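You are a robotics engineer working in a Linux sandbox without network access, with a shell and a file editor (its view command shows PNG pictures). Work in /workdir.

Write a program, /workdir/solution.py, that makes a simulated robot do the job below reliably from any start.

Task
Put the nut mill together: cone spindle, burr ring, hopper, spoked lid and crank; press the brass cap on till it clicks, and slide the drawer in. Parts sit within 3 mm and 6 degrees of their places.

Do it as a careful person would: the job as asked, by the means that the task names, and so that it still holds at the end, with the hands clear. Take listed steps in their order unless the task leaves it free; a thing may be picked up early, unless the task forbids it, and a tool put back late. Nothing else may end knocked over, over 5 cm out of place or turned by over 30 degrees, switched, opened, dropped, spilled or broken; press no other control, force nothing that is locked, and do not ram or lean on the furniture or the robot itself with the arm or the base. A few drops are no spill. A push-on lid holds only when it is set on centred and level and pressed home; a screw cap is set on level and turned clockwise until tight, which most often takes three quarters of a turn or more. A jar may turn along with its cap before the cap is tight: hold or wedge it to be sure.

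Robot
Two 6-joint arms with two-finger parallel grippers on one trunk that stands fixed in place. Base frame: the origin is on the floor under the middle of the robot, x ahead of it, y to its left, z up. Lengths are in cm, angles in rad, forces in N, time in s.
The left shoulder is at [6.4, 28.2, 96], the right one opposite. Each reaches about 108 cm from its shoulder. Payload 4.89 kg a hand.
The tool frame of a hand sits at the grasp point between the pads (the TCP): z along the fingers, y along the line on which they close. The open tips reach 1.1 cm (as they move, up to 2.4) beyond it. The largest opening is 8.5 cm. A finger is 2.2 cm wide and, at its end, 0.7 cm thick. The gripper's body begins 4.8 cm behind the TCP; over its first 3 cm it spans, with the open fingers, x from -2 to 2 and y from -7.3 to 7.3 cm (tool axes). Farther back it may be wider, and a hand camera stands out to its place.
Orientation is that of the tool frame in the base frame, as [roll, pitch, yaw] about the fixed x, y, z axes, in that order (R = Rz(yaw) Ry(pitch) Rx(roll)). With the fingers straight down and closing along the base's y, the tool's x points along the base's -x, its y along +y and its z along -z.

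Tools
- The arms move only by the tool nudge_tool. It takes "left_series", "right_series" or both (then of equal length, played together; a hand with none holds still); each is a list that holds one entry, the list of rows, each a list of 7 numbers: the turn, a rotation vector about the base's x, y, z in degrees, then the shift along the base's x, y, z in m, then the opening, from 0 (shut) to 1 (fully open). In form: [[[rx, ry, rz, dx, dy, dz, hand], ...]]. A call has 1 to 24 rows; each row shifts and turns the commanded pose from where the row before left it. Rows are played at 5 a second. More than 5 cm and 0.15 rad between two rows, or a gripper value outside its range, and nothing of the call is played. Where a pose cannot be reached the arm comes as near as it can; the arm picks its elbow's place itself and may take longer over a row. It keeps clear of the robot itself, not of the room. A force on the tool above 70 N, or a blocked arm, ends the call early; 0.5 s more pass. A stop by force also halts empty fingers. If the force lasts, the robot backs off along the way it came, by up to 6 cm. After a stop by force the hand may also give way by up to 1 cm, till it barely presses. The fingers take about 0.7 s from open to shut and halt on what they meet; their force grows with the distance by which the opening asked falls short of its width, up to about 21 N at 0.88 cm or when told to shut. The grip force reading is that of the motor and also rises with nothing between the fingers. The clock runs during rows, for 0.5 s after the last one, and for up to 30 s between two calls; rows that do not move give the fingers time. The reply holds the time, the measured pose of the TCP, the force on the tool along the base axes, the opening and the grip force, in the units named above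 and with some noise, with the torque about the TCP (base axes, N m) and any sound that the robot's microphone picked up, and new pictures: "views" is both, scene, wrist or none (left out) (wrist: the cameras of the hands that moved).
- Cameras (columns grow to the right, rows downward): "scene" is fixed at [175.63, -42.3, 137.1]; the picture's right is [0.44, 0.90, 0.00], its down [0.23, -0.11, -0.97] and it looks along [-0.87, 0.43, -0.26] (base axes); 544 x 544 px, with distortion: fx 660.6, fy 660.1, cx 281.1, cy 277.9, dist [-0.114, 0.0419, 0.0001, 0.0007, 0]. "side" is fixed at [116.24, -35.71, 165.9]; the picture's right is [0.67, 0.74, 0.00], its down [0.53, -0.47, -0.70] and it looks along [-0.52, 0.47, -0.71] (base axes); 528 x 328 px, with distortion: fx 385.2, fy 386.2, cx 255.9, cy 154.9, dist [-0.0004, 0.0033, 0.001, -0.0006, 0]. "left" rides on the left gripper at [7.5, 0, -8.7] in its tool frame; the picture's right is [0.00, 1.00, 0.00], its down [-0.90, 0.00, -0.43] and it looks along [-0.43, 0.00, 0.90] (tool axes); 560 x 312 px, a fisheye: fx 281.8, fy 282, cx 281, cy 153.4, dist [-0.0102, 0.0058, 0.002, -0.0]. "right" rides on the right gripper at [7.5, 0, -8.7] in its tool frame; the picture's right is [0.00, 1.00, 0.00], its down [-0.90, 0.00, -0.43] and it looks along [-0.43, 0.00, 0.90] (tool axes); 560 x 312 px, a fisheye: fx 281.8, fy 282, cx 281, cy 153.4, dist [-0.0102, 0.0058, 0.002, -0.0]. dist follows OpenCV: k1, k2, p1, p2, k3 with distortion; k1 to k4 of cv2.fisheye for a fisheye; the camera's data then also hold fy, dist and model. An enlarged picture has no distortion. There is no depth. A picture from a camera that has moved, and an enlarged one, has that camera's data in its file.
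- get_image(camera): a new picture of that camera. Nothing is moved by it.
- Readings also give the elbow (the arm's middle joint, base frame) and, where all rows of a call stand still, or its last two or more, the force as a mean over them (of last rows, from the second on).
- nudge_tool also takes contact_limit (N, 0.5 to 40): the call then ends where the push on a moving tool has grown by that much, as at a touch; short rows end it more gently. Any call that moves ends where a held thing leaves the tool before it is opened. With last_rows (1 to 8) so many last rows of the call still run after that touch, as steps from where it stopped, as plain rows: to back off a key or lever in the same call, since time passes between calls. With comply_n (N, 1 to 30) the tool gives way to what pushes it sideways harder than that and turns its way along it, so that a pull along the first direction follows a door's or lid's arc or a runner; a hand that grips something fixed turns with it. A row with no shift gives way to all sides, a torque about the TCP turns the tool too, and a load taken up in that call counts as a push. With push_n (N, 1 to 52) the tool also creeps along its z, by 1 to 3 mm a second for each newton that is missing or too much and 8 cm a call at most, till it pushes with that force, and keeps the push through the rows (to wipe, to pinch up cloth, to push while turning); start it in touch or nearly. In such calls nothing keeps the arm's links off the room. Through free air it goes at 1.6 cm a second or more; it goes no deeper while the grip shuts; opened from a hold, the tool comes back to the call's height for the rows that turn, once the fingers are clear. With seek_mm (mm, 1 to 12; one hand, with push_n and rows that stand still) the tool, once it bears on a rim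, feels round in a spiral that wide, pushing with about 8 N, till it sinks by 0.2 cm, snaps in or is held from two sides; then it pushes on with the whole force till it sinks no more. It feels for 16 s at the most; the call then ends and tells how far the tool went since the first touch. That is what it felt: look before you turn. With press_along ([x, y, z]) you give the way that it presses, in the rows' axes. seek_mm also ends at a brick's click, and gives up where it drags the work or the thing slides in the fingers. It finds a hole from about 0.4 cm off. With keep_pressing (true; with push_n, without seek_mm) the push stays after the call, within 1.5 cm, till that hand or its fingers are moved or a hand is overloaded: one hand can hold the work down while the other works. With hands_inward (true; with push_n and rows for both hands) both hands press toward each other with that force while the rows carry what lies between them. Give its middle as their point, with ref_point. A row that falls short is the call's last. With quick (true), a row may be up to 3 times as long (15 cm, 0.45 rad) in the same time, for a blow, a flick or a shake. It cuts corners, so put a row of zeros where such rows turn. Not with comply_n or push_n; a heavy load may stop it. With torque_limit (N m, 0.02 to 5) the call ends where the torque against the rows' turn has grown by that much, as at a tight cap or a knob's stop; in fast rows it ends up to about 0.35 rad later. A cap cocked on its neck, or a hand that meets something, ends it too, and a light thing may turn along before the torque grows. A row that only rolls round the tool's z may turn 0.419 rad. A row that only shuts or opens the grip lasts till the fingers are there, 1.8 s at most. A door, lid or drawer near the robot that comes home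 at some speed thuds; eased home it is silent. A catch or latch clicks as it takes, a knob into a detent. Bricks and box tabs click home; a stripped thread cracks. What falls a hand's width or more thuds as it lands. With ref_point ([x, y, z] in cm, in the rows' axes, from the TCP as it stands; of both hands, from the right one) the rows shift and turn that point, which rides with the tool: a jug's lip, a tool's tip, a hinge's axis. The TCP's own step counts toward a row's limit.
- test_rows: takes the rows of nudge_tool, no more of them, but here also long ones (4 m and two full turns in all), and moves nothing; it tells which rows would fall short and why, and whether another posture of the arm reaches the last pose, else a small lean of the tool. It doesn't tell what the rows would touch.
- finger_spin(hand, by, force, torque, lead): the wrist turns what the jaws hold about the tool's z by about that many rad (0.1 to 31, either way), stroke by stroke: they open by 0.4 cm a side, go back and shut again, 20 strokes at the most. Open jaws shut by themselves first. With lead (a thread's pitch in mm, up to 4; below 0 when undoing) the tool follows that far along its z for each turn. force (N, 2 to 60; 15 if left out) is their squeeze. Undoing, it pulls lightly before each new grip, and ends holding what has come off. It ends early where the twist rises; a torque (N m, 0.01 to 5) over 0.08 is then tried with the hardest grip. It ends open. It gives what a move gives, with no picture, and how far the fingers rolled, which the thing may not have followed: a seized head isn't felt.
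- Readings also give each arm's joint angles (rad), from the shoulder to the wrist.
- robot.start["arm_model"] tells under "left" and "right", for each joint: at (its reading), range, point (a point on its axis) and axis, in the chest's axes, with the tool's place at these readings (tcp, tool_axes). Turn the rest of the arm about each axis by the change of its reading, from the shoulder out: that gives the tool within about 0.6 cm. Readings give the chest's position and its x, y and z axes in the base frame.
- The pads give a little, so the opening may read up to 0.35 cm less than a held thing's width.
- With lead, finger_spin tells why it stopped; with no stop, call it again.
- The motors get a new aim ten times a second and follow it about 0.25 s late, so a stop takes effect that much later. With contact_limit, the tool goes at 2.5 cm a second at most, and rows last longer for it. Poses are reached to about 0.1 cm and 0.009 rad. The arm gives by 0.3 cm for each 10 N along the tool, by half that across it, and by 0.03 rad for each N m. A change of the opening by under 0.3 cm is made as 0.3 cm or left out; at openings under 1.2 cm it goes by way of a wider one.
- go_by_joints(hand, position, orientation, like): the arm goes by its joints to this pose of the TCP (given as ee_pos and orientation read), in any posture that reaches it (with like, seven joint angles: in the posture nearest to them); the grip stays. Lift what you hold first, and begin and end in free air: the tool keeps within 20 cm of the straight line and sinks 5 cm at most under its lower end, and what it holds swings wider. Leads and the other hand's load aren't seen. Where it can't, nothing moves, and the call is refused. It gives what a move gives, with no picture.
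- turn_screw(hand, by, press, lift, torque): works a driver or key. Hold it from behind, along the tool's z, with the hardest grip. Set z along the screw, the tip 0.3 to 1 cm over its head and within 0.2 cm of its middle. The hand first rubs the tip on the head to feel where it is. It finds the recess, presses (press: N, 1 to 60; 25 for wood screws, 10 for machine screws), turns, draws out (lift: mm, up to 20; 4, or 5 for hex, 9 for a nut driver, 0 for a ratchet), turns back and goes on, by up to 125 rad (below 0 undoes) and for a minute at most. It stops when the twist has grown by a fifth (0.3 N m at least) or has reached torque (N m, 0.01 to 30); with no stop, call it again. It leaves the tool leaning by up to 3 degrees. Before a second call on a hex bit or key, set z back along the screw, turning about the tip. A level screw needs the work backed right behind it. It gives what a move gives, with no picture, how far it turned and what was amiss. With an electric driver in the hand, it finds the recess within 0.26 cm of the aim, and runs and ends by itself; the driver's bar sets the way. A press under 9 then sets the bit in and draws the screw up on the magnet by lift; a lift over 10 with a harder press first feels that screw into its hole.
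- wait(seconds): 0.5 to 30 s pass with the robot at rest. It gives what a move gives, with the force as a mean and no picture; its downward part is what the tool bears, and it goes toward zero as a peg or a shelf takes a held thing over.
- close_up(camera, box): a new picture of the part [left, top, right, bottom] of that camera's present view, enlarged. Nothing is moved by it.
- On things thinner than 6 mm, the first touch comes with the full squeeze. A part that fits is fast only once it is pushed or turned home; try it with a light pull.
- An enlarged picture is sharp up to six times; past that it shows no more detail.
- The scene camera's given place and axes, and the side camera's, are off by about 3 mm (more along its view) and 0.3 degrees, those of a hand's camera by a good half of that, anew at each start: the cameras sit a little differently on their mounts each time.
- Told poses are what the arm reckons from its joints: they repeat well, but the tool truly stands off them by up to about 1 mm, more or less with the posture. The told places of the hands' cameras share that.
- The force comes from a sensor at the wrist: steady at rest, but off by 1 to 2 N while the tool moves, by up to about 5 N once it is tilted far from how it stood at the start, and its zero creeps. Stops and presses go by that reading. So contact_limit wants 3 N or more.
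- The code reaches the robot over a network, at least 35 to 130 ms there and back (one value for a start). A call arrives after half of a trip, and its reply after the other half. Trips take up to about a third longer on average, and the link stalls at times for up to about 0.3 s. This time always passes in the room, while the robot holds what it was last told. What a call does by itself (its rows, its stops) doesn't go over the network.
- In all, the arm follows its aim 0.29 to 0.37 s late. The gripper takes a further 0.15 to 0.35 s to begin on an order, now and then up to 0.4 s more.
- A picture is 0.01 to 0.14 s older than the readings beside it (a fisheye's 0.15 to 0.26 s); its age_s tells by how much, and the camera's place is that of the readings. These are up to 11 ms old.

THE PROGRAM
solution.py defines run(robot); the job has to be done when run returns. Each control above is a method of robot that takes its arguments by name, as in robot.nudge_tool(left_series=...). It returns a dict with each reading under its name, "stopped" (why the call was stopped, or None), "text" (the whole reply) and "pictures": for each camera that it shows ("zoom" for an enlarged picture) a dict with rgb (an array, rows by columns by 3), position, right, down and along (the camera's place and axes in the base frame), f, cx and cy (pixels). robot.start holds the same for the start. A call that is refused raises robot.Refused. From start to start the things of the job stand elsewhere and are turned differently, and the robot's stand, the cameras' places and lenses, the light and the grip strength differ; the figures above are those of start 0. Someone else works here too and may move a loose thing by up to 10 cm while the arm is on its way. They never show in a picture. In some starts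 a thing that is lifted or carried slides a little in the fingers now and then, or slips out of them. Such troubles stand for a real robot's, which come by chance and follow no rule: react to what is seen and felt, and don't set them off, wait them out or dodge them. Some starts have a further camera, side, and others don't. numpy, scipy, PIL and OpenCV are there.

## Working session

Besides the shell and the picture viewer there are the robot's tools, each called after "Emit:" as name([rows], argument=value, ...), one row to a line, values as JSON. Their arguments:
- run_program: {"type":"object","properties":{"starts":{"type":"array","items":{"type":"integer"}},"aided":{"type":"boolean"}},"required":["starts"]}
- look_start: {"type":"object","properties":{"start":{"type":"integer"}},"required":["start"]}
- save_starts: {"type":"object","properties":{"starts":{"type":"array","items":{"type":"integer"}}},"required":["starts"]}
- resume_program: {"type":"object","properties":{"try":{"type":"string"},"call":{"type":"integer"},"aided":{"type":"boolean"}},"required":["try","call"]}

Start 0 reads:
time: 0.0
left_ee_pos: [56.72, 30.24, 118.91]
left_orientation: [3.142, 0.0, -3.142]
left_contact_force: [0.0, 0.0, 0.0]
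left_wrist_torque: [0.0, 0.0, 0.0]
left_opening: 8.52
left_finger_force: 0.0
left_joint angles: [-0.033, 0.033, 0.0, 1.419, 1.452, 1.571, -0.033]
left_elbow: [7.41, 41.3, 138.5]
right_ee_pos: [53.42, -17.07, 118.36]
right_orientation: [3.141, 0.0, 3.142]
right_contact_force: [0.0, 0.0, 0.0]
right_wrist_torque: [0.0, 0.0, 0.0]
right_opening: 8.52
right_finger_force: 0.1
right_joint angles: [0.232, 0.068, 0.0, 1.396, 1.464, 1.571, 0.232]
right_elbow: [8.6, -40.69, 138.4]
chest position: [-0.01, -0.0, 95.99]
chest axes: [[1.0, -0.0002, 0.0], [0.0002, 1.0, 0.0], [0.0, 0.0, 1.0]]
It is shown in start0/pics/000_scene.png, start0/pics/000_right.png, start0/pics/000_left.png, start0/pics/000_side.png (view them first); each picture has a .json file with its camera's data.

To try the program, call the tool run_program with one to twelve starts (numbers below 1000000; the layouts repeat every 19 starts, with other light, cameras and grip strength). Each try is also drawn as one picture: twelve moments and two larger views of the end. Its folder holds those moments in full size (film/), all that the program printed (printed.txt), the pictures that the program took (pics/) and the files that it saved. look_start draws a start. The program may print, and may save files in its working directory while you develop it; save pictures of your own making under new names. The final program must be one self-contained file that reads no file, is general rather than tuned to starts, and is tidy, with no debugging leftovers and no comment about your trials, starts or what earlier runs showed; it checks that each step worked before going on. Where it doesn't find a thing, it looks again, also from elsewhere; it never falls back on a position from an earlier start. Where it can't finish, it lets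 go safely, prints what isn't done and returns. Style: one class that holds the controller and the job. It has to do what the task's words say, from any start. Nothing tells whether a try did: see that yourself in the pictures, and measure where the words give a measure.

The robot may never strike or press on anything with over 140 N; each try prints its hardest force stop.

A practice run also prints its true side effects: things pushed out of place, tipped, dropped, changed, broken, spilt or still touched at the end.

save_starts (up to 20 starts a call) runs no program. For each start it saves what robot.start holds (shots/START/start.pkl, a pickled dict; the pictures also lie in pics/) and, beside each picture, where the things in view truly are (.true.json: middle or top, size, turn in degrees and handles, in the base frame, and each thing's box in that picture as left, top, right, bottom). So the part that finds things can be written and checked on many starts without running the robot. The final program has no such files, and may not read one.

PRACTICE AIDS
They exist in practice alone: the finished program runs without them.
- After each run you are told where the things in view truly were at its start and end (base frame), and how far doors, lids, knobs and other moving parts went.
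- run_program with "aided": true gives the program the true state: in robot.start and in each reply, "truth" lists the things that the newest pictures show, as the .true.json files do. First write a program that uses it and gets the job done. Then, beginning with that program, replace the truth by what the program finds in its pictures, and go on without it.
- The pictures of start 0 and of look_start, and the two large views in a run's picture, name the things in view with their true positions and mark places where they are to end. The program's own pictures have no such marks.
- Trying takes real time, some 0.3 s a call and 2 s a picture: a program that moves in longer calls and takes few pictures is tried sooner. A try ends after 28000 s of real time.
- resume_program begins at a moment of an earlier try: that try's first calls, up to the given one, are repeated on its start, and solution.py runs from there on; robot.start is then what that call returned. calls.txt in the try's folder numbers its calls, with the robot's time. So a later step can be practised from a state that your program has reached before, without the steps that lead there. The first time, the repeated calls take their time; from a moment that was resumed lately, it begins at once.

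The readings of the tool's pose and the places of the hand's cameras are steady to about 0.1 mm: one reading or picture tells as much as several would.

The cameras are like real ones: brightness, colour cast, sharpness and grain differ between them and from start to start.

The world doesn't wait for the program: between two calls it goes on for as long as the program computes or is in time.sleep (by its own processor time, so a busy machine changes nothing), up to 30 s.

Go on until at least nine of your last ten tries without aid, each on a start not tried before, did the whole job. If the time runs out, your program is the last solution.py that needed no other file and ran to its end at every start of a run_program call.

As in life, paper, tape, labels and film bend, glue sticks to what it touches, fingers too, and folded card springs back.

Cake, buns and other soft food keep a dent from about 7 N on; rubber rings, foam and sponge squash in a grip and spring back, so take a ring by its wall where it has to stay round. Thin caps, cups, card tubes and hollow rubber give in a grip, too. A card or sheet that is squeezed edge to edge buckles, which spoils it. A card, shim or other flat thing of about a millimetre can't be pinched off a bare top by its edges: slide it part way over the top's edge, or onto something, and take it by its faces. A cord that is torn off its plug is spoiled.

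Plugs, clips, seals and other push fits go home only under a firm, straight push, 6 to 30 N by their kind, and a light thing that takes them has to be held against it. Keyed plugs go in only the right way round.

```bash
cd /workdir; ls -laR . | head -50; cat start0/pics/*.json; nproc; free -g; python3 -c "import cv2, scipy, numpy; print(cv2.__version__, scipy.__version__, numpy.__version__)"
```

```text
.:
total 16
drwxr-xr-x  4 agent agent 4096 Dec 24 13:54 .
drwxr-xr-x 22 root  root  4096 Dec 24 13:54 ..
drwxr-xr-x  2 agent agent 4096 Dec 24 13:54 pics
drwxr-xr-x  3 agent agent 4096 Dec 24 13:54 start0

./pics:
total 8
drwxr-xr-x 2 agent agent 4096 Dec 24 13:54 .
drwxr-xr-x 4 agent agent 4096 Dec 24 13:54 ..

./start0:
total 12
drwxr-xr-x 3 agent agent 4096 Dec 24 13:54 .
drwxr-xr-x 4 agent agent 4096 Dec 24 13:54 ..
drwxr-xr-x 2 agent agent 4096 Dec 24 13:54 pics

./start0/pics:
total 1160
drwxr-xr-x 2 agent agent   4096 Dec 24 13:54 .
drwxr-xr-x 3 agent agent   4096 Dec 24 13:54 ..
-rw-r--r-- 1 agent agent    267 Jan  1  1970 000_left.json
-rw-r--r-- 1 agent agent 268982 Jan  1  1970 000_left.png
-rw-r--r-- 1 agent agent    268 Jan  1  1970 000_right.json
-rw-r--r-- 1 agent agent 239054 Jan  1  1970 000_right.png
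-rw-r--r-- 1 agent agent    271 Jan  1  1970 000_scene.json
-rw-r--r-- 1 agent agent 379236 Jan  1  1970 000_scene.png
-rw-r--r-- 1 agent agent    272 Jan  1  1970 000_side.json
-rw-r--r-- 1 agent agent 268616 Jan  1  1970 000_side.png
{"position": [49.19, 30.26, 127.7], "right": [0.0009, 1.0, -0.0009], "down": [0.9027, -0.0004, 0.4303], "along": [0.4303, -0.0012, -0.9027], "f": 281.8, "cx": 281.0, "cy": 153.4, "fy": 282.0, "dist": [-0.0102, 0.0058, 0.002, -0.0], "model": "fisheye", "age_s": 0.233}{"position": [46.03, -17.07, 127.07], "right": [0.0012, 1.0, -0.0009], "down": [0.9023, -0.0007, 0.4311], "along": [0.4311, -0.0013, -0.9023], "f": 281.8, "cx": 281.0, "cy": 153.4, "fy": 282.0, "dist": [-0.0102, 0.0058, 0.002, -0.0], "model": "fisheye", "age_s": 0.23}{"position": [175.63, -42.3, 137.1], "right": [0.4403, 0.8978, 0.0], "down": [0.231, -0.1133, -0.9663], "along": [-0.8676, 0.4255, -0.2573], "f": 660.6, "cx": 281.1, "cy": 277.9, "fy": 660.1, "dist": [-0.114, 0.0419, 0.0001, 0.0007, 0], "model": "radial", "age_s": 0.051}{"position": [116.24, -35.71, 165.9], "right": [0.667, 0.745, 0.0], "down": [0.5288, -0.4735, -0.7044], "along": [-0.5248, 0.4698, -0.7098], "f": 385.2, "cx": 255.9, "cy": 154.9, "fy": 386.2, "dist": [-0.0004, 0.0033, 0.001, -0.0006, 0], "model": "radial", "age_s": 0.097}2
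               total        used        free      shared  buff/cache   available
Mem:               3           0           3           0           0           3
Swap:              0           0           0
4.12.0 1.16.1 2.3.5
```

View /workdir/start0/pics/000_scene.png

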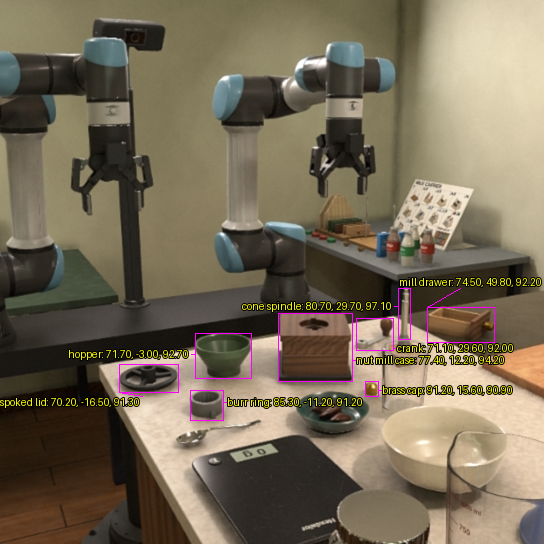

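View /workdir/start0/pics/000_right.png

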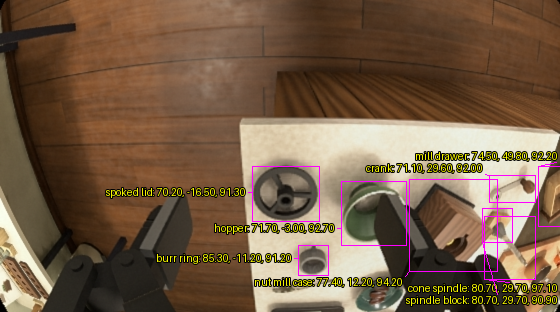

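View /workdir/start0/pics/000_left.png

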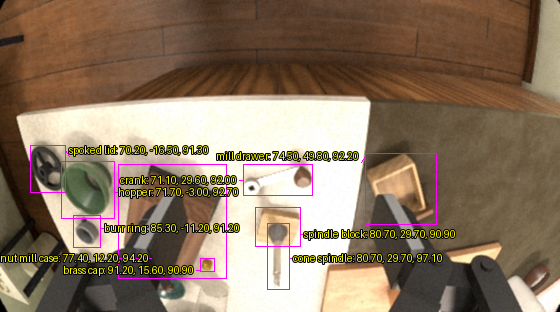

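View /workdir/start0/pics/000_side.png

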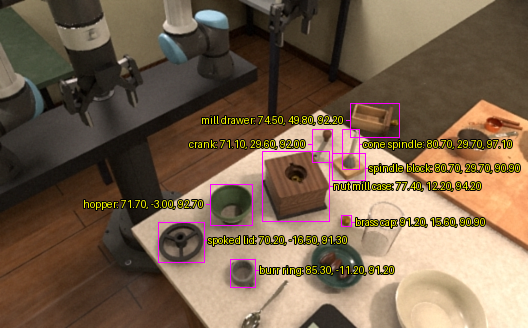

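Emit:
save_starts(starts=[0,1,2,3,4,5,6,7,8,9,10,11,12,13,14,15,16,17,18])

```text
shots/0: start.pkl, pics/000_scene.true.json, pics/000_right.true.json, pics/000_left.true.json, pics/000_side.true.json
shots/1: start.pkl, pics/000_scene.true.json, pics/000_right.true.json, pics/000_left.true.json, pics/000_side.true.json
shots/2: start.pkl, pics/000_scene.true.json, pics/000_right.true.json, pics/000_left.true.json, pics/000_side.true.json
shots/3: start.pkl, pics/000_scene.true.json, pics/000_right.true.json, pics/000_left.true.json, pics/000_side.true.json
shots/4: start.pkl, pics/000_scene.true.json, pics/000_right.true.json, pics/000_left.true.json, pics/000_side.true.json
shots/5: start.pkl, pics/000_scene.true.json, pics/000_right.true.json, pics/000_left.true.json, pics/000_side.true.json
shots/6: start.pkl, pics/000_scene.true.json, pics/000_right.true.json, pics/000_left.true.json, pics/000_side.true.json
shots/7: start.pkl, pics/000_scene.true.json, pics/000_right.true.json, pics/000_left.true.json, pics/000_side.true.json
shots/8: start.pkl, pics/000_scene.true.json, pics/000_right.true.json, pics/000_left.true.json, pics/000_side.true.json
shots/9: start.pkl, pics/000_scene.true.json, pics/000_right.true.json, pics/000_left.true.json, pics/000_side.true.json
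shots/10: start.pkl, pics/000_scene.true.json, pics/000_right.true.json, pics/000_left.true.json, pics/000_side.true.json
shots/11: start.pkl, pics/000_scene.true.json, pics/000_right.true.json, pics/000_left.true.json, pics/000_side.true.json
shots/12: start.pkl, pics/000_scene.true.json, pics/000_right.true.json, pics/000_left.true.json, pics/000_side.true.json
shots/13: start.pkl, pics/000_scene.true.json, pics/000_right.true.json, pics/000_left.true.json, pics/000_side.true.json
shots/14: start.pkl, pics/000_scene.true.json, pics/000_right.true.json, pics/000_left.true.json, pics/000_side.true.json
shots/15: start.pkl, pics/000_scene.true.json, pics/000_right.true.json, pics/000_left.true.json, pics/000_side.true.json
shots/16: start.pkl, pics/000_scene.true.json, pics/000_right.true.json, pics/000_left.true.json, pics/000_side.true.json
shots/17: start.pkl, pics/000_scene.true.json, pics/000_right.true.json, pics/000_left.true.json, pics/000_side.true.json
shots/18: start.pkl, pics/000_scene.true.json, pics/000_right.true.json, pics/000_left.true.json, pics/000_side.true.json
```

```bash
cd /workdir; ls -R shots/0; cat shots/0/pics/000_scene.true.json; echo; cat shots/0/pics/000_left.true.json; echo; python3 -c "
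import pickle
s=pickle.load(open('shots/0/start.pkl','rb'))
for k,v in s.items():
    if k=='pictures':
        for c,p in v.items(): print(c,{a:(b if a!='rgb' else b.shape) for a,b in p.items()})
    else: print(k,v)
"
```

```text
shots/0:
pics
start.pkl

shots/0/pics:
000_left.json
000_left.png
000_left.true.json
000_right.json
000_right.png
000_right.true.json
000_scene.json
000_scene.png
000_scene.true.json
000_side.json
000_side.png
000_side.true.json
{"time_s": 0.0, "things": [{"name": "nut mill case", "centre": [77.4, 12.2, 94.2], "size": [12.8, 12.8, 8.5], "yaw": 154.0, "tilt": 0, "foot_top_z": [90.0, 98.5], "box": [278, 313, 352, 381]}, {"name": "cone spindle", "centre": [80.7, 29.7, 97.1], "size": [3.5, 3.5, 13.2], "yaw": -103.0, "tilt": 0, "foot_top_z": [90.5, 103.7], "box": [398, 288, 410, 339]}, {"name": "burr ring", "centre": [85.3, -11.2, 91.2], "size": [6.6, 5.2, 2.4], "yaw": 180.0, "tilt": 0, "foot_top_z": [90.0, 92.4], "box": [190, 390, 223, 420]}, {"name": "hopper", "centre": [71.7, -3.0, 92.7], "size": [9.9, 9.9, 5.5], "yaw": -90.0, "tilt": 0, "foot_top_z": [90.0, 95.5], "box": [195, 333, 251, 378]}, {"name": "spoked lid", "centre": [70.2, -16.5, 91.3], "size": [10.0, 10.0, 2.6], "yaw": 57.0, "tilt": 0, "foot_top_z": [90.0, 92.6], "box": [119, 364, 178, 392]}, {"name": "crank", "centre": [71.1, 29.6, 92.0], "size": [10.6, 2.6, 4.0], "yaw": 109.0, "tilt": 0, "foot_top_z": [90.0, 94.0], "box": [356, 318, 393, 350]}, {"name": "mill drawer", "centre": [74.5, 49.8, 92.2], "size": [9.2, 13.1, 4.4], "yaw": 117.0, "tilt": 0, "foot_top_z": [90.0, 94.4], "box": [427, 307, 494, 342]}, {"name": "brass cap", "centre": [91.2, 15.6, 90.9], "size": [2.1, 2.1, 1.8], "yaw": 156.0, "tilt": 0, "foot_top_z": [90.0, 91.8], "box": [365, 381, 378, 396]}, {"name": "spindle block",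 "centre": [80.7, 29.7, 90.9], "size": [6.4, 6.4, 1.8], "yaw": -103.0, "tilt": 0, "foot_top_z": [90.0, 91.8]}]}
{"time_s": 0.0, "things": [{"name": "nut mill case", "centre": [77.4, 12.2, 94.2], "size": [12.8, 12.8, 8.5], "yaw": 154.0, "tilt": 0, "foot_top_z": [90.0, 98.5], "box": [118, 164, 226, 278]}, {"name": "cone spindle", "centre": [80.7, 29.7, 97.1], "size": [3.5, 3.5, 13.2], "yaw": -103.0, "tilt": 0, "foot_top_z": [90.5, 103.7], "box": [267, 223, 289, 289]}, {"name": "burr ring", "centre": [85.3, -11.2, 91.2], "size": [6.6, 5.2, 2.4], "yaw": 180.0, "tilt": 0, "foot_top_z": [90.0, 92.4], "box": [73, 215, 100, 247]}, {"name": "hopper", "centre": [71.7, -3.0, 92.7], "size": [9.9, 9.9, 5.5], "yaw": -90.0, "tilt": 0, "foot_top_z": [90.0, 95.5], "box": [61, 161, 114, 218]}, {"name": "spoked lid", "centre": [70.2, -16.5, 91.3], "size": [10.0, 10.0, 2.6], "yaw": 57.0, "tilt": 0, "foot_top_z": [90.0, 92.6], "box": [30, 145, 65, 192]}, {"name": "crank", "centre": [71.1, 29.6, 92.0], "size": [10.6, 2.6, 4.0], "yaw": 109.0, "tilt": 0, "foot_top_z": [90.0, 94.0], "box": [243, 164, 312, 195]}, {"name": "mill drawer", "centre": [74.5, 49.8, 92.2], "size": [9.2, 13.1, 4.4], "yaw": 117.0, "tilt": 0, "foot_top_z": [90.0, 94.4], "box": [365, 153, 436, 224]}, {"name": "brass cap", "centre": [91.2, 15.6, 90.9], "size": [2.1, 2.1, 1.8], "yaw": 156.0, "tilt": 0, "foot_top_z": [90.0, 91.8], "box": [200, 258, 214, 271]}, {"name": "spindle block", "centre": [80.7, 29.7, 90.9], "size": [6.4, 6.4, 1.8], "yaw": -103.0, "tilt": 0, "foot_top_z": [90.0, 91.8], "box": [255, 207, 300, 246]}]}
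stopped None
text time: 0.0
left_ee_pos: [56.72, 30.24, 118.91]
left_orientation: [3.142, 0.0, -3.142]
left_contact_force: [0.0, 0.0, 0.0]
left_wrist_torque: [0.0, 0.0, 0.0]
left_opening: 8.52
left_finger_force: 0.0
left_joint angles: [-0.033, 0.033, 0.0, 1.419, 1.452, 1.571, -0.033]
left_elbow: [7.41, 41.3, 138.5]
right_ee_pos: [53.42, -17.07, 118.36]
right_orientation: [3.141, 0.0, 3.142]
right_contact_force: [0.0, 0.0, 0.0]
right_wrist_torque: [0.0, 0.0, 0.0]
right_opening: 8.52
right_finger_force: 0.1
right_joint angles: [0.232, 0.068, 0.0, 1.396, 1.464, 1.571, 0.232]
right_elbow: [8.6, -40.69, 138.4]
chest position: [-0.01, -0.0, 95.99]
chest axes: [[1.0, -0.0002, 0.0], [0.0002, 1.0, 0.0], [0.0, 0.0, 1.0]]
time 0.0
left_ee_pos [56.72, 30.24, 118.91]
left_orientation [3.142, 0.0, -3.142]
left_contact_force [0.0, 0.0, 0.0]
left_wrist_torque [0.0, 0.0, 0.0]
left_opening 8.52
left_finger_force 0.0
left_joint angles [-0.033, 0.033, 0.0, 1.419, 1.452, 1.571, -0.033]
left_elbow [7.41, 41.3, 138.5]
right_ee_pos [53.42, -17.07, 118.36]
right_orientation [3.141, 0.0, 3.142]
right_contact_force [0.0, 0.0, 0.0]
right_wrist_torque [0.0, 0.0, 0.0]
right_opening 8.52
right_finger_force 0.1
right_joint angles [0.232, 0.068, 0.0, 1.396, 1.464, 1.571, 0.232]
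right_elbow [8.6, -40.69, 138.4]
chest position [-0.01, -0.0, 95.99]
chest axes [[1.0, -0.0002, 0.0], [0.0002, 1.0, 0.0], [0.0, 0.0, 1.0]]
scene {'position': array([175.63, -42.3 , 137.1 ]), 'right': array([0.4403, 0.8978, 0.    ]), 'down': array([ 0.231 , -0.1133, -0.9663]), 'along': array([-0.8676,  0.4255, -0.2573]), 'f': 660.6, 'cx': 281.1, 'cy': 277.9, 'fy': 660.1, 'dist': array([-1.14e-01,  4.19e-02,  1.00e-04,  7.00e-04,  0.00e+00]), 'model': 'radial', 'age_s': 0.051, 'rgb': (544, 544, 3)}
right {'position': array([ 46.03, -17.07, 127.07]), 'right': array([ 1.2e-03,  1.0e+00, -9.0e-04]), 'down': array([ 9.023e-01, -7.000e-04,  4.311e-01]), 'along': array([ 0.4311, -0.0013, -0.9023]), 'f': 281.8, 'cx': 281.0, 'cy': 153.4, 'fy': 282.0, 'dist': array([-0.0102,  0.0058,  0.002 , -0.    ]), 'model': 'fisheye', 'age_s': 0.23, 'rgb': (312, 560, 3)}
left {'position': array([ 49.19,  30.26, 127.7 ]), 'right': array([ 9.e-04,  1.e+00, -9.e-04]), 'down': array([ 9.027e-01, -4.000e-04,  4.303e-01]), 'along': array([ 0.4303, -0.0012, -0.9027]), 'f': 281.8, 'cx': 281.0, 'cy': 153.4, 'fy': 282.0, 'dist': array([-0.0102,  0.0058,  0.002 , -0.    ]), 'model': 'fisheye', 'age_s': 0.233, 'rgb': (312, 560, 3)}
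side {'position': array([116.24, -35.71, 165.9 ]), 'right': array([0.667, 0.745, 0.   ]), 'down': array([ 0.5288, -0.4735, -0.7044]), 'along': array([-0.5248,  0.4698, -0.7098]), 'f': 385.2, 'cx': 255.9, 'cy': 154.9, 'fy': 386.2, 'dist': array([-0.0004,  0.0033,  0.001 , -0.0006,  0.    ]), 'model': 'radial', 'age_s': 0.097, 'rgb': (328, 528, 3)}
arm_model {'left': {'at': [-0.03264, 0.03246, 0.0, 1.41965, 1.45211, 1.5701, -0.03264], 'range': [[-2.96706, 2.96706], [-1.65806, 1.95477], [0.0, 0.0], [0.03491, 2.86234], [-1.15192, 4.76475], [-2.96706, 2.96706], [-3.05433, 3.05433]], 'point': [[6.0, 42.0, 0.0], [6.45, 28.21, 0.0], [6.45, 28.21, 0.0], [7.4, 41.35, 42.48], [46.31, 42.61, 47.12], [46.72, 29.92, 47.12], [56.72, 30.24, 37.12]], 'axis': [[0.0, 0.0, -1.0], [-0.0326, 0.9995, 0.0], [0.0, 0.0, 0.0], [-0.0326, 0.9995, 0.0], [0.0326, -0.9995, 0.0], [0.9995, 0.0326, 0.0], [0.0, 0.0006, 1.0]], 'slides': [False, False, False, False, False, False, False], 'tcp': [56.72, 30.23, 22.91], 'tool_axes': [[-1.0, 0.0001, 0.0], [0.0001, 1.0, -0.0006], [0.0, -0.0006, -1.0]]}, 'right': {'at': [0.23161, 0.06807, 0.0, 1.39644, 1.46468, 1.57097, 0.23195], 'range': [[-2.96706, 2.96706], [-1.65806, 1.95477], [0.0, 0.0], [0.03491, 2.86234], [-1.15192, 4.76475], [-2.96706, 2.96706], [-3.05433, 3.05433]], 'point': [[6.0, -42.0, 0.0], [2.83, -28.57, 0.0], [2.83, -28.57, 0.0], [8.65, -40.65, 42.4], [46.59, -31.71, 46.56], [43.68, -19.35, 46.56], [53.41, -17.05, 36.56]], 'axis': [[0.0, 0.0, 1.0], [-0.2296, 0.9733, 0.0], [0.0, 0.0, 0.0], [-0.2296, 0.9733, 0.0], [0.2296, -0.9733, 0.0], [-0.9733, -0.2296, -0.0002], [0.0002, -0.0001, -1.0]], 'slides': [False, False, False, False, False, False, False], 'tcp': [53.41, -17.05, 22.36], 'tool_axes': [[-1.0, 0.0004, -0.0002], [0.0004, 1.0, -0.0001], [0.0002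, -0.0001, -1.0]]}}
```

```bash
cd /workdir; mkdir -p tools; cat > tools/summ.py <<'E'
import pickle,json,glob,numpy as np
from PIL import Image
for i in range(19):
    s=pickle.load(open(f'shots/{i}/start.pkl','rb'))
    T={}
    for c in s['pictures']:
        for t in json.load(open(f'shots/{i}/pics/000_{c}.true.json'))['things']: T[t['name']]=t
    print('==',i,s['left_ee_pos'],s['right_ee_pos'],s['chest position'],{c:(p['rgb'].shape[:2],p['f'],np.round(p['position']).tolist()) for c,p in s['pictures'].items()})
    for n,t in sorted(T.items()): print('   ',n,t['centre'],t['size'],t['yaw'],t['tilt'],t['foot_top_z'])
E
python3 tools/summ.py
```

```text
== 0 [56.72, 30.24, 118.91] [53.42, -17.07, 118.36] [-0.01, -0.0, 95.99] {'scene': ((544, 544), 660.6, [176.0, -42.0, 137.0]), 'right': ((312, 560), 281.8, [46.0, -17.0, 127.0]), 'left': ((312, 560), 281.8, [49.0, 30.0, 128.0]), 'side': ((328, 528), 385.2, [116.0, -36.0, 166.0])}
    brass cap [91.2, 15.6, 90.9] [2.1, 2.1, 1.8] 156.0 0 [90.0, 91.8]
    burr ring [85.3, -11.2, 91.2] [6.6, 5.2, 2.4] 180.0 0 [90.0, 92.4]
    cone spindle [80.7, 29.7, 97.1] [3.5, 3.5, 13.2] -103.0 0 [90.5, 103.7]
    crank [71.1, 29.6, 92.0] [10.6, 2.6, 4.0] 109.0 0 [90.0, 94.0]
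    hopper [71.7, -3.0, 92.7] [9.9, 9.9, 5.5] -90.0 0 [90.0, 95.5]
    mill drawer [74.5, 49.8, 92.2] [9.2, 13.1, 4.4] 117.0 0 [90.0, 94.4]
    nut mill case [77.4, 12.2, 94.2] [12.8, 12.8, 8.5] 154.0 0 [90.0, 98.5]
    spindle block [80.7, 29.7, 90.9] [6.4, 6.4, 1.8] -103.0 0 [90.0, 91.8]
    spoked lid [70.2, -16.5, 91.3] [10.0, 10.0, 2.6] 57.0 0 [90.0, 92.6]
== 1 [47.84, 29.22, 123.43] [53.78, -15.72, 117.71] [0.01, 0.01, 95.99] {'scene': ((544, 544), 615.4, [28.0, 101.0, 126.0]), 'right': ((312, 560), 281.8, [46.0, -16.0, 126.0]), 'left': ((312, 560), 281.8, [40.0, 29.0, 132.0]), 'side': ((328, 528), 316.4, [80.0, -40.0, 182.0])}
    brass cap [76.5, 37.8, 90.9] [2.1, 2.1, 1.8] -138.0 0 [90.0, 91.8]
    burr ring [66.4, 19.2, 91.2] [6.6, 5.2, 2.4] 50.0 0 [90.0, 92.4]
    cone spindle [82.6, 30.9, 97.1] [3.5, 3.5, 13.2] -104.0 0 [90.5, 103.7]
    crank [68.5, 33.0, 92.0] [10.6, 2.6, 4.0] 77.0 0 [90.0, 94.0]
    hopper [79.7, -3.1, 92.7] [9.9, 9.9, 5.5] 77.0 0 [90.0, 95.5]
    mill drawer [75.3, 51.5, 92.2] [9.2, 13.1, 4.4] 61.0 0 [90.0, 94.4]
    nut mill case [80.0, 14.3, 94.2] [12.8, 12.8, 8.5] -84.0 0 [90.0, 98.5]
    spoked lid [73.0, -18.2, 91.3] [10.0, 10.0, 2.6] -28.0 0 [90.0, 92.6]
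== 2 [49.75, 25.91, 121.73] [35.59, -15.47, 128.33] [0.0, -0.01, 96.01] {'scene': ((544, 544), 538.1, [71.0, -81.0, 146.0]), 'right': ((312, 560), 281.8, [28.0, -16.0, 137.0]), 'left': ((312, 560), 281.8, [42.0, 26.0, 131.0]), 'side': ((328, 528), 454.6, [121.0, 86.0, 182.0])}
    brass cap [93.4, 18.1, 90.9] [2.1, 2.1, 1.8] 118.0 0 [90.0, 91.8]
    burr ring [63.0, -1.8, 91.2] [6.6, 5.2, 2.4] -87.0 0 [90.0, 92.4]
    cone spindle [84.2, 21.7, 97.1] [3.5, 3.5, 13.2] -89.0 0 [90.5, 103.7]
    crank [91.4, 29.1, 92.0] [10.6, 2.6, 4.0] 180.0 0 [90.0, 94.0]
    hopper [83.9, -9.5, 92.7] [9.9, 9.9, 5.5] -81.0 0 [90.0, 95.5]
    mill drawer [70.9, 27.0, 92.2] [9.2, 13.1, 4.4] -87.0 0 [90.0, 94.4]
    nut mill case [76.1, 8.0, 94.2] [12.8, 12.8, 8.5] -74.0 0 [90.0, 98.5]
    spoked lid [69.1, -23.5, 91.3] [10.0, 10.0, 2.6] 138.0 0 [90.0, 92.6]
== 3 [41.94, 37.2, 128.49] [38.72, -2.33, 118.39] [0.02, -0.01, 96.01] {'scene': ((544, 544), 460.6, [75.0, 98.0, 134.0]), 'right': ((312, 560), 281.8, [31.0, -2.0, 127.0]), 'left': ((312, 560), 281.8, [34.0, 37.0, 137.0]), 'side': ((328, 528), 299.1, [97.0, -39.0, 170.0])}
    brass cap [62.8, 9.5, 90.9] [2.1, 2.1, 1.8] -71.0 0 [90.0, 91.8]
    burr ring [67.1, 35.1, 91.2] [6.6, 5.2, 2.4] 63.0 0 [90.0, 92.4]
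    cone spindle [78.6, 33.4, 97.1] [3.5, 3.5, 13.2] -107.0 0 [90.5, 103.7]
    crank [98.3, 33.2, 92.0] [10.6, 2.6, 4.0] -68.0 0 [90.0, 94.0]
    hopper [80.0, 3.7, 92.7] [9.9, 9.9, 5.5] -61.0 0 [90.0, 95.5]
    mill drawer [71.0, 46.8, 92.2] [9.2, 13.1, 4.4] 86.0 0 [90.0, 94.4]
    nut mill case [78.4, 19.8, 94.2] [12.8, 12.8, 8.5] 173.0 0 [90.0, 98.5]
    spoked lid [78.0, -12.5, 91.3] [10.0, 10.0, 2.6] 2.0 0 [90.0, 92.6]
== 4 [48.77, 27.62, 119.11] [51.94, -21.12, 117.61] [-0.0, 0.0, 96.0] {'scene': ((544, 544), 616.4, [39.0, 96.0, 128.0]), 'right': ((312, 560), 281.8, [44.0, -21.0, 126.0]), 'left': ((312, 560), 281.8, [41.0, 28.0, 128.0]), 'side': ((328, 528), 367.4, [97.0, -34.0, 173.0])}
    brass cap [86.6, 15.1, 90.9] [2.1, 2.1, 1.8] 16.0 0 [90.0, 91.8]
    burr ring [60.0, 1.7, 91.2] [6.6, 5.2, 2.4] -17.0 0 [90.0, 92.4]
    cone spindle [75.3, 24.3, 97.1] [3.5, 3.5, 13.2] -113.0 0 [90.5, 103.7]
    crank [64.9, 43.4, 92.0] [10.6, 2.6, 4.0] -77.0 0 [90.0, 94.0]
    hopper [76.3, -11.4, 92.7] [9.9, 9.9, 5.5] 35.0 0 [90.0, 95.5]
    mill drawer [61.1, 24.2, 92.2] [9.2, 13.1, 4.4] -172.0 0 [90.0, 94.4]
    nut mill case [73.7, 7.1, 94.2] [12.8, 12.8, 8.5] -82.0 0 [90.0, 98.5]
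    spindle block [75.3, 24.3, 90.9] [6.4, 6.4, 1.8] -113.0 0 [90.0, 91.8]
    spoked lid [60.7, -10.8, 91.3] [10.0, 10.0, 2.6] 77.0 0 [90.0, 92.6]
== 5 [40.98, 23.86, 126.6] [37.41, -10.09, 125.31] [0.01, 0.01, 96.0] {'scene': ((544, 544), 553.6, [35.0, -67.0, 139.0]), 'right': ((312, 560), 281.8, [30.0, -10.0, 134.0]), 'left': ((312, 560), 281.8, [33.0, 24.0, 135.0]), 'side': ((328, 528), 357.8, [96.0, -18.0, 178.0])}
    brass cap [59.0, 9.2, 90.9] [2.1, 2.1, 1.8] -111.0 0 [90.0, 91.8]
    burr ring [55.6, -4.4, 91.2] [6.6, 5.2, 2.4] -62.0 0 [90.0, 92.4]
    cone spindle [75.8, 24.8, 97.1] [3.5, 3.5, 13.2] -116.0 0 [90.5, 103.7]
    crank [64.0, 37.6, 92.0] [10.6, 2.6, 4.0] -125.0 0 [90.0, 94.0]
    hopper [74.0, -8.4, 92.7] [9.9, 9.9, 5.5] -94.0 0 [90.0, 95.5]
    mill drawer [61.7, 24.8, 92.2] [9.2, 13.1, 4.4] 103.0 0 [90.0, 94.4]
    nut mill case [69.3, 6.2, 94.2] [12.8, 12.8, 8.5] -98.0 0 [90.0, 98.5]
    spoked lid [59.1, -18.2, 91.3] [10.0, 10.0, 2.6] -79.0 0 [90.0, 92.6]
== 6 [43.59, 18.62, 124.07] [44.12, -17.35, 121.88] [0.01, 0.01, 96.0] {'scene': ((544, 544), 515.8, [143.0, -25.0, 142.0]), 'right': ((312, 560), 281.8, [37.0, -18.0, 131.0]), 'left': ((312, 560), 281.8, [36.0, 19.0, 133.0]), 'side': ((328, 528), 348.6, [111.0, 66.0, 163.0])}
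    brass cap [93.0, 6.9, 90.9] [2.1, 2.1, 1.8] 21.0 0 [90.0, 91.8]
    burr ring [70.3, -4.0, 91.2] [6.6, 5.2, 2.4] 49.0 0 [90.0, 92.4]
    cone spindle [83.7, 23.7, 97.1] [3.5, 3.5, 13.2] -76.0 0 [90.5, 103.7]
    crank [78.3, 41.3, 92.0] [10.6, 2.6, 4.0] -93.0 0 [90.0, 94.0]
    hopper [87.9, -16.2, 92.7] [9.9, 9.9, 5.5] 84.0 0 [90.0, 95.5]
    mill drawer [70.9, 24.3, 92.2] [9.2, 13.1, 4.4] 23.0 0 [90.0, 94.4]
    nut mill case [82.5, 4.7, 94.2] [12.8, 12.8, 8.5] -89.0 0 [90.0, 98.5]
    spoked lid [73.5, -19.3, 91.3] [10.0, 10.0, 2.6] -147.0 0 [90.0, 92.6]
== 7 [53.19, 27.51, 121.47] [45.58, -13.28, 120.52] [0.01, 0.01, 96.0] {'scene': ((544, 544), 582.2, [34.0, 84.0, 132.0]), 'right': ((312, 560), 281.8, [38.0, -13.0, 129.0]), 'left': ((312, 560), 281.8, [46.0, 28.0, 130.0]), 'side': ((328, 528), 428.8, [125.0, 10.0, 170.0])}
    brass cap [76.5, 38.9, 90.9] [2.1, 2.1, 1.8] -51.0 0 [90.0, 91.8]
    burr ring [65.6, 5.6, 91.2] [6.6, 5.2, 2.4] -63.0 0 [90.0, 92.4]
    cone spindle [79.6, 31.3, 97.1] [3.5, 3.5, 13.2] -127.0 0 [90.5, 103.7]
    crank [90.5, 18.8, 92.0] [10.6, 2.6, 4.0] -88.0 0 [90.0, 94.0]
    hopper [78.6, -1.9, 92.7] [9.9, 9.9, 5.5] -156.0 0 [90.0, 95.5]
    mill drawer [64.5, 19.3, 92.2] [9.2, 13.1, 4.4] -9.0 0 [90.0, 94.4]
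    nut mill case [78.9, 14.5, 94.2] [12.8, 12.8, 8.5] -93.0 0 [90.0, 98.5]
    spindle block [79.6, 31.3, 90.9] [6.4, 6.4, 1.8] -127.0 0 [90.0, 91.8]
    spoked lid [65.4, -15.7, 91.3] [10.0, 10.0, 2.6] 100.0 0 [90.0, 92.6]
== 8 [36.93, 11.66, 128.86] [42.21, -21.54, 127.65] [-0.01, -0.01, 96.0] {'scene': ((544, 544), 611.1, [18.0, 77.0, 133.0]), 'right': ((312, 560), 281.8, [35.0, -21.0, 136.0]), 'left': ((312, 560), 281.8, [29.0, 12.0, 138.0]), 'side': ((328, 528), 415.5, [129.0, -1.0, 164.0])}
    brass cap [59.7, 34.4, 90.9] [2.1, 2.1, 1.8] -179.0 0 [90.0, 91.8]
    burr ring [61.8, -1.5, 91.2] [6.6, 5.2, 2.4] 138.0 0 [90.0, 92.4]
    cone spindle [80.5, 15.8, 97.1] [3.5, 3.5, 13.2] -61.0 0 [90.5, 103.7]
    crank [67.1, 25.3, 92.0] [10.6, 2.6, 4.0] 124.0 0 [90.0, 94.0]
    hopper [77.8, -21.8, 92.7] [9.9, 9.9, 5.5] -17.0 0 [90.0, 95.5]
    mill drawer [66.2, 11.2, 92.2] [9.2, 13.1, 4.4] 97.0 0 [90.0, 94.4]
    nut mill case [75.7, -3.6, 94.2] [12.8, 12.8, 8.5] 93.0 0 [90.0, 98.5]
    spoked lid [64.1, -18.4, 91.3] [10.0, 10.0, 2.6] 170.0 0 [90.0, 92.6]
== 9 [44.6, 16.21, 120.81] [42.58, -20.84, 126.5] [0.01, 0.01, 96.0] {'scene': ((544, 544), 569.5, [2.0, -66.0, 132.0]), 'right': ((312, 560), 281.8, [35.0, -21.0, 135.0]), 'left': ((312, 560), 281.8, [37.0, 16.0, 130.0]), 'side': ((328, 528), 461.1, [104.0, 13.0, 173.0])}
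    brass cap [50.4, 30.1, 90.9] [2.1, 2.1, 1.8] -65.0 0 [90.0, 91.8]
    burr ring [47.1, -0.5, 91.2] [6.6, 5.2, 2.4] 124.0 0 [90.0, 92.4]
    cone spindle [70.0, 15.7, 97.1] [3.5, 3.5, 13.2] -125.0 0 [90.5, 103.7]
    crank [63.5, 31.9, 92.0] [10.6, 2.6, 4.0] 58.0 0 [90.0, 94.0]
    hopper [59.7, -11.7, 92.7] [9.9, 9.9, 5.5] -166.0 0 [90.0, 95.5]
    mill drawer [54.2, 16.8, 92.2] [9.2, 13.1, 4.4] -88.0 0 [90.0, 94.4]
    nut mill case [64.0, 2.0, 94.2] [12.8, 12.8, 8.5] -90.0 0 [90.0, 98.5]
    spindle block [70.0, 15.7, 90.9] [6.4, 6.4, 1.8] -125.0 0 [90.0, 91.8]
    spoked lid [52.8, -26.5, 91.3] [10.0, 10.0, 2.6] 95.0 0 [90.0, 92.6]
== 10 [45.13, 33.2, 128.18] [45.08, -14.87, 121.2] [-0.01, -0.0, 95.99] {'scene': ((544, 544), 523.2, [83.0, -68.0, 123.0]), 'right': ((312, 560), 281.8, [38.0, -15.0, 130.0]), 'left': ((312, 560), 281.8, [38.0, 33.0, 137.0]), 'side': ((328, 528), 461.1, [102.0, 3.0, 183.0])}
    brass cap [49.2, 45.9, 90.9] [2.1, 2.1, 1.8] 134.0 0 [90.0, 91.8]
    burr ring [53.1, 11.5, 91.2] [6.6, 5.2, 2.4] -126.0 0 [90.0, 92.4]
    cone spindle [72.8, 27.4, 97.1] [3.5, 3.5, 13.2] -82.0 0 [90.5, 103.7]
    crank [59.4, 47.7, 92.0] [10.6, 2.6, 4.0] -95.0 0 [90.0, 94.0]
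    hopper [62.7, -3.2, 92.7] [9.9, 9.9, 5.5] -84.0 0 [90.0, 95.5]
    mill drawer [57.6, 29.9, 92.2] [9.2, 13.1, 4.4] -102.0 0 [90.0, 94.4]
    nut mill case [67.1, 12.3, 94.2] [12.8, 12.8, 8.5] -109.0 0 [90.0, 98.5]
    spoked lid [60.8, -17.9, 91.3] [10.0, 10.0, 2.6] 82.0 0 [90.0, 92.6]
== 11 [43.21, 19.57, 125.81] [43.58, -18.79, 123.76] [-0.01, 0.02, 95.99] {'scene': ((544, 544), 586.2, [114.0, 61.0, 141.0]), 'right': ((312, 560), 281.8, [36.0, -19.0, 132.0]), 'left': ((312, 560), 281.8, [36.0, 20.0, 135.0]), 'side': ((328, 528), 461.1, [70.0, -68.0, 210.0])}
    brass cap [63.3, 35.5, 90.9] [2.1, 2.1, 1.8] 74.0 0 [90.0, 91.8]
    burr ring [75.9, -6.2, 91.2] [6.6, 5.2, 2.4] -103.0 0 [90.0, 92.4]
    cone spindle [77.8, 7.7, 97.1] [3.5, 3.5, 13.2] -92.0 0 [90.5, 103.7]
    crank [68.8, 27.7, 92.0] [10.6, 2.6, 4.0] 30.0 0 [90.0, 94.0]
    hopper [71.8, -22.8, 92.7] [9.9, 9.9, 5.5] -62.0 0 [90.0, 95.5]
    mill drawer [59.6, 12.4, 92.2] [9.2, 13.1, 4.4] -81.0 0 [90.0, 94.4]
    nut mill case [60.4, -3.0, 94.2] [12.8, 12.8, 8.5] 172.0 0 [90.0, 98.5]
    spoked lid [55.2, -22.6, 91.3] [10.0, 10.0, 2.6] -40.0 0 [90.0, 92.6]
== 12 [56.7, 25.47, 118.85] [44.04, -17.7, 122.91] [0.01, 0.02, 96.01] {'scene': ((544, 544), 518.0, [112.0, -64.0, 131.0]), 'right': ((312, 560), 281.8, [37.0, -18.0, 132.0]), 'left': ((312, 560), 281.8, [49.0, 25.0, 128.0]), 'side': ((328, 528), 344.6, [109.0, 66.0, 153.0])}
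    brass cap [85.3, 35.9, 90.9] [2.1, 2.1, 1.8] -102.0 0 [90.0, 91.8]
    burr ring [64.9, -10.0, 91.2] [6.6, 5.2, 2.4] -147.0 0 [90.0, 92.4]
    cone spindle [84.6, 14.3, 97.1] [3.5, 3.5, 13.2] -102.0 0 [90.5, 103.7]
    crank [78.0, 25.8, 92.0] [10.6, 2.6, 4.0] -159.0 0 [90.0, 94.0]
    hopper [83.1, -15.5, 92.7] [9.9, 9.9, 5.5] 93.0 0 [90.0, 95.5]
    mill drawer [66.2, 24.0, 92.2] [9.2, 13.1, 4.4] -1.0 0 [90.0, 94.4]
    nut mill case [69.7, 6.5, 94.2] [12.8, 12.8, 8.5] -54.0 0 [90.0, 98.5]
    spindle block [84.6, 14.3, 90.9] [6.4, 6.4, 1.8] -102.0 0 [90.0, 91.8]
    spoked lid [70.8, -21.0, 91.3] [10.0, 10.0, 2.6] 87.0 0 [90.0, 92.6]
== 13 [51.08, 23.13, 118.36] [55.79, -26.08, 120.08] [0.02, -0.02, 96.0] {'scene': ((544, 544), 534.3, [21.0, -75.0, 146.0]), 'right': ((312, 560), 281.8, [48.0, -26.0, 129.0]), 'left': ((312, 560), 281.8, [44.0, 23.0, 127.0]), 'side': ((328, 528), 461.1, [115.0, 32.0, 164.0])}
    brass cap [54.6, 35.9, 90.9] [2.1, 2.1, 1.8] -73.0 0 [90.0, 91.8]
    burr ring [49.4, -7.3, 91.2] [6.6, 5.2, 2.4] 117.0 0 [90.0, 92.4]
    cone spindle [72.0, 17.2, 97.1] [3.5, 3.5, 13.2] -95.0 0 [90.5, 103.7]
    crank [56.4, 26.7, 92.0] [10.6, 2.6, 4.0] -106.0 0 [90.0, 94.0]
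    date dish [82.5, -5.5, 91.4] [11.0, 10.7, 2.8] -90.0 0 [90.0, 92.8]
    dried date [82.3, -5.7, 91.4] [4.0, 2.0, 1.7] -88.0 15 [90.0, 92.8]
    drinking glass [84.5, 6.0, 95.5] [7.2, 7.0, 10.9] -90.0 0 [90.0, 100.9]
    hopper [61.3, -11.8, 92.7] [9.9, 9.9, 5.5] -99.0 0 [90.0, 95.5]Traceback (most recent call last):
  File "/workdir/tools/summ.py", line 9, in <module>
    for n,t in sorted(T.items()): print('   ',n,t['centre'],t['size'],t['yaw'],t['tilt'],t['foot_top_z'])
                                                            ~^^^^^^^^
KeyError: 'size'
```

```bash
cd /workdir; cat > tools/summ.py <<'E'
import pickle,json,glob,numpy as np,sys
from PIL import Image
for i in range(13,19):
    s=pickle.load(open(f'shots/{i}/start.pkl','rb'))
    T={}
    for c in s['pictures']:
        for t in json.load(open(f'shots/{i}/pics/000_{c}.true.json'))['things']: T[t['name']]=t
    print('==',i,s['left_ee_pos'],s['right_ee_pos'],{c:(p['f'],np.round(p['position']).tolist()) for c,p in s['pictures'].items()})
    for n,t in sorted(T.items()): print('   ',n,t.get('centre'),t.get('yaw'), '' if 'size' in t else t)
E
python3 tools/summ.py
cat > tools/mont.py <<'E'
import pickle,numpy as np,cv2
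for g,rng in enumerate([range(0,7),range(7,13),range(13,19)]):
    rows=[]
    for i in rng:
        s=pickle.load(open(f'shots/{i}/start.pkl','rb'))
        p=s['pictures']
        ims=[]
        for c in ['side','left','right']:
            im=p[c]['rgb'] if c in p else np.zeros((312,528,3),np.uint8)
            ims.append(im[:312])
        r=np.hstack(ims).copy()
        cv2.putText(r,str(i),(5,25),0,1,(255,255,0),2)
        rows.append(r)
    cv2.imwrite(f'/tmp/m{g}.jpg',np.vstack(rows)[...,::-1])
E
python3 tools/mont.py
```

```text
== 13 [51.08, 23.13, 118.36] [55.79, -26.08, 120.08] {'scene': (534.3, [21.0, -75.0, 146.0]), 'right': (281.8, [48.0, -26.0, 129.0]), 'left': (281.8, [44.0, 23.0, 127.0]), 'side': (461.1, [115.0, 32.0, 164.0])}
    brass cap [54.6, 35.9, 90.9] -73.0 
    burr ring [49.4, -7.3, 91.2] 117.0 
    cone spindle [72.0, 17.2, 97.1] -95.0 
    crank [56.4, 26.7, 92.0] -106.0 
    date dish [82.5, -5.5, 91.4] -90.0 
    dried date [82.3, -5.7, 91.4] -88.0 
    drinking glass [84.5, 6.0, 95.5] -90.0 
    hopper [61.3, -11.8, 92.7] -99.0 
    kitchen scale tare button [88.4, -26.5, 91.9] None {'name': 'kitchen scale tare button', 'centre': [88.4, -26.5, 91.9], 'handles': [[88.4, -26.5, 92.1]], 'moves': 'slides', 'axis': [0.0, 0.0, -1.0], 'now': -0.0, 'shut_open': [0.0, 0.2], 'box': [33, 273, 43, 281]}
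    mill drawer [50.2, 10.2, 92.2] 172.0 
    nut mill case [63.9, 4.7, 94.2] -93.0 
    spindle block [72.0, 17.2, 90.9] -95.0 
    spoked lid [64.8, -26.0, 91.3] -157.0 
    teaspoon [78.5, -22.0, 90.7] -82.0 
== 14 [38.32, 59.08, 123.74] [39.59, -25.92, 128.57] {'scene': (549.9, [142.0, -40.0, 144.0]), 'right': (281.8, [32.0, -26.0, 137.0]), 'left': (281.8, [31.0, 59.0, 133.0]), 'side': (332.7, [60.0, 71.0, 191.0])}
    brass cap [74.8, 29.5, 90.9] 113.0 
    burr ring [58.0, -9.8, 91.2] -65.0 
    cone spindle [84.3, 10.4, 97.1] -108.0 
    crank [87.4, 20.2, 92.0] 166.0 
    hopper [77.9, -28.7, 92.7] 19.0 
    mill drawer [66.8, 17.9, 92.2] -70.0 
    nut mill case [71.3, -6.5, 94.2] -105.0 
    spoked lid [62.9, -29.0, 91.3] 93.0 
== 15 [38.1, 7.3, 126.98] [42.6, -20.81, 126.62] {'scene': (524.8, [100.0, 73.0, 131.0]), 'right': (281.8, [35.0, -21.0, 135.0]), 'left': (281.8, [31.0, 7.0, 136.0]), 'side': (337.5, [90.0, -55.0, 170.0])}
    brass cap [60.5, 18.2, 90.9] 169.0 
    burr ring [52.5, -30.4, 91.2] 103.0 
    cone spindle [75.9, 15.2, 97.1] -97.0 
    crank [60.4, 10.2, 92.0] -16.0 
    hopper [73.3, -17.8, 92.7] -91.0 
    mill drawer [63.0, 29.9, 92.2] 63.0 
    nut mill case [64.7, -2.8, 94.2] 164.0 
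    spoked lid [63.7, -31.2, 91.3] -18.0 
== 16 [45.06, 33.34, 125.24] [38.15, -7.15, 122.21] {'scene': (461.4, [56.0, -64.0, 132.0]), 'right': (281.8, [31.0, -7.0, 131.0]), 'left': (281.8, [38.0, 33.0, 134.0]), 'side': (461.1, [125.0, -48.0, 195.0])}
    brass cap [72.6, 20.7, 90.9] 49.0 
    burr ring [72.0, 10.5, 91.2] 97.0 
    cone spindle [93.7, 33.4, 97.1] -111.0 
    crank [73.5, 52.0, 92.0] -124.0 
    hopper [89.1, 2.0, 92.7] -93.0 
    mill drawer [78.4, 37.4, 92.2] -72.0 
    nut mill case [87.7, 17.7, 94.2] -86.0 
    spoked lid [75.4, -9.6, 91.3] -157.0 
== 17 [46.42, 31.44, 125.95] [36.95, -11.82, 127.49] {'scene': (477.0, [-0.0, 74.0, 132.0]), 'right': (281.8, [30.0, -12.0, 136.0]), 'left': (281.8, [39.0, 31.0, 135.0]), 'side': (328.1, [100.0, 71.0, 166.0])}
    brass cap [64.9, 45.0, 90.9] -56.0 
    burr ring [80.0, -10.5, 91.2] 169.0 
    cone spindle [83.4, 31.5, 97.1] -86.0 
    crank [77.1, 44.5, 92.0] 152.0 
    hopper [74.5, 2.0, 92.7] -91.0 
    mill drawer [62.2, 27.0, 92.2] 176.0 
    nut mill case [77.9, 17.6, 94.2] 170.0 
    spoked lid [60.6, -6.6, 91.3] -46.0 
== 18 [37.68, 9.27, 124.06] [43.42, -19.13, 124.98] {'scene': (550.9, [94.0, 70.0, 138.0]), 'right': (281.8, [36.0, -19.0, 134.0]), 'left': (281.8, [30.0, 9.0, 133.0]), 'side': (345.7, [78.0, -62.0, 169.0])}
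    brass cap [78.7, 10.8, 90.9] -95.0 
    burr ring [53.7, -6.3, 91.2] -29.0 
    cone spindle [68.0, 17.3, 97.1] -73.0 
    crank [63.2, 26.9, 92.0] -7.0 
    hopper [72.2, -26.2, 92.7] -148.0 
    mill drawer [55.3, 14.9, 92.2] -17.0 
    nut mill case [68.3, -3.3, 94.2] -68.0 
    spoked lid [57.1, -27.4, 91.3] 28.0 
```

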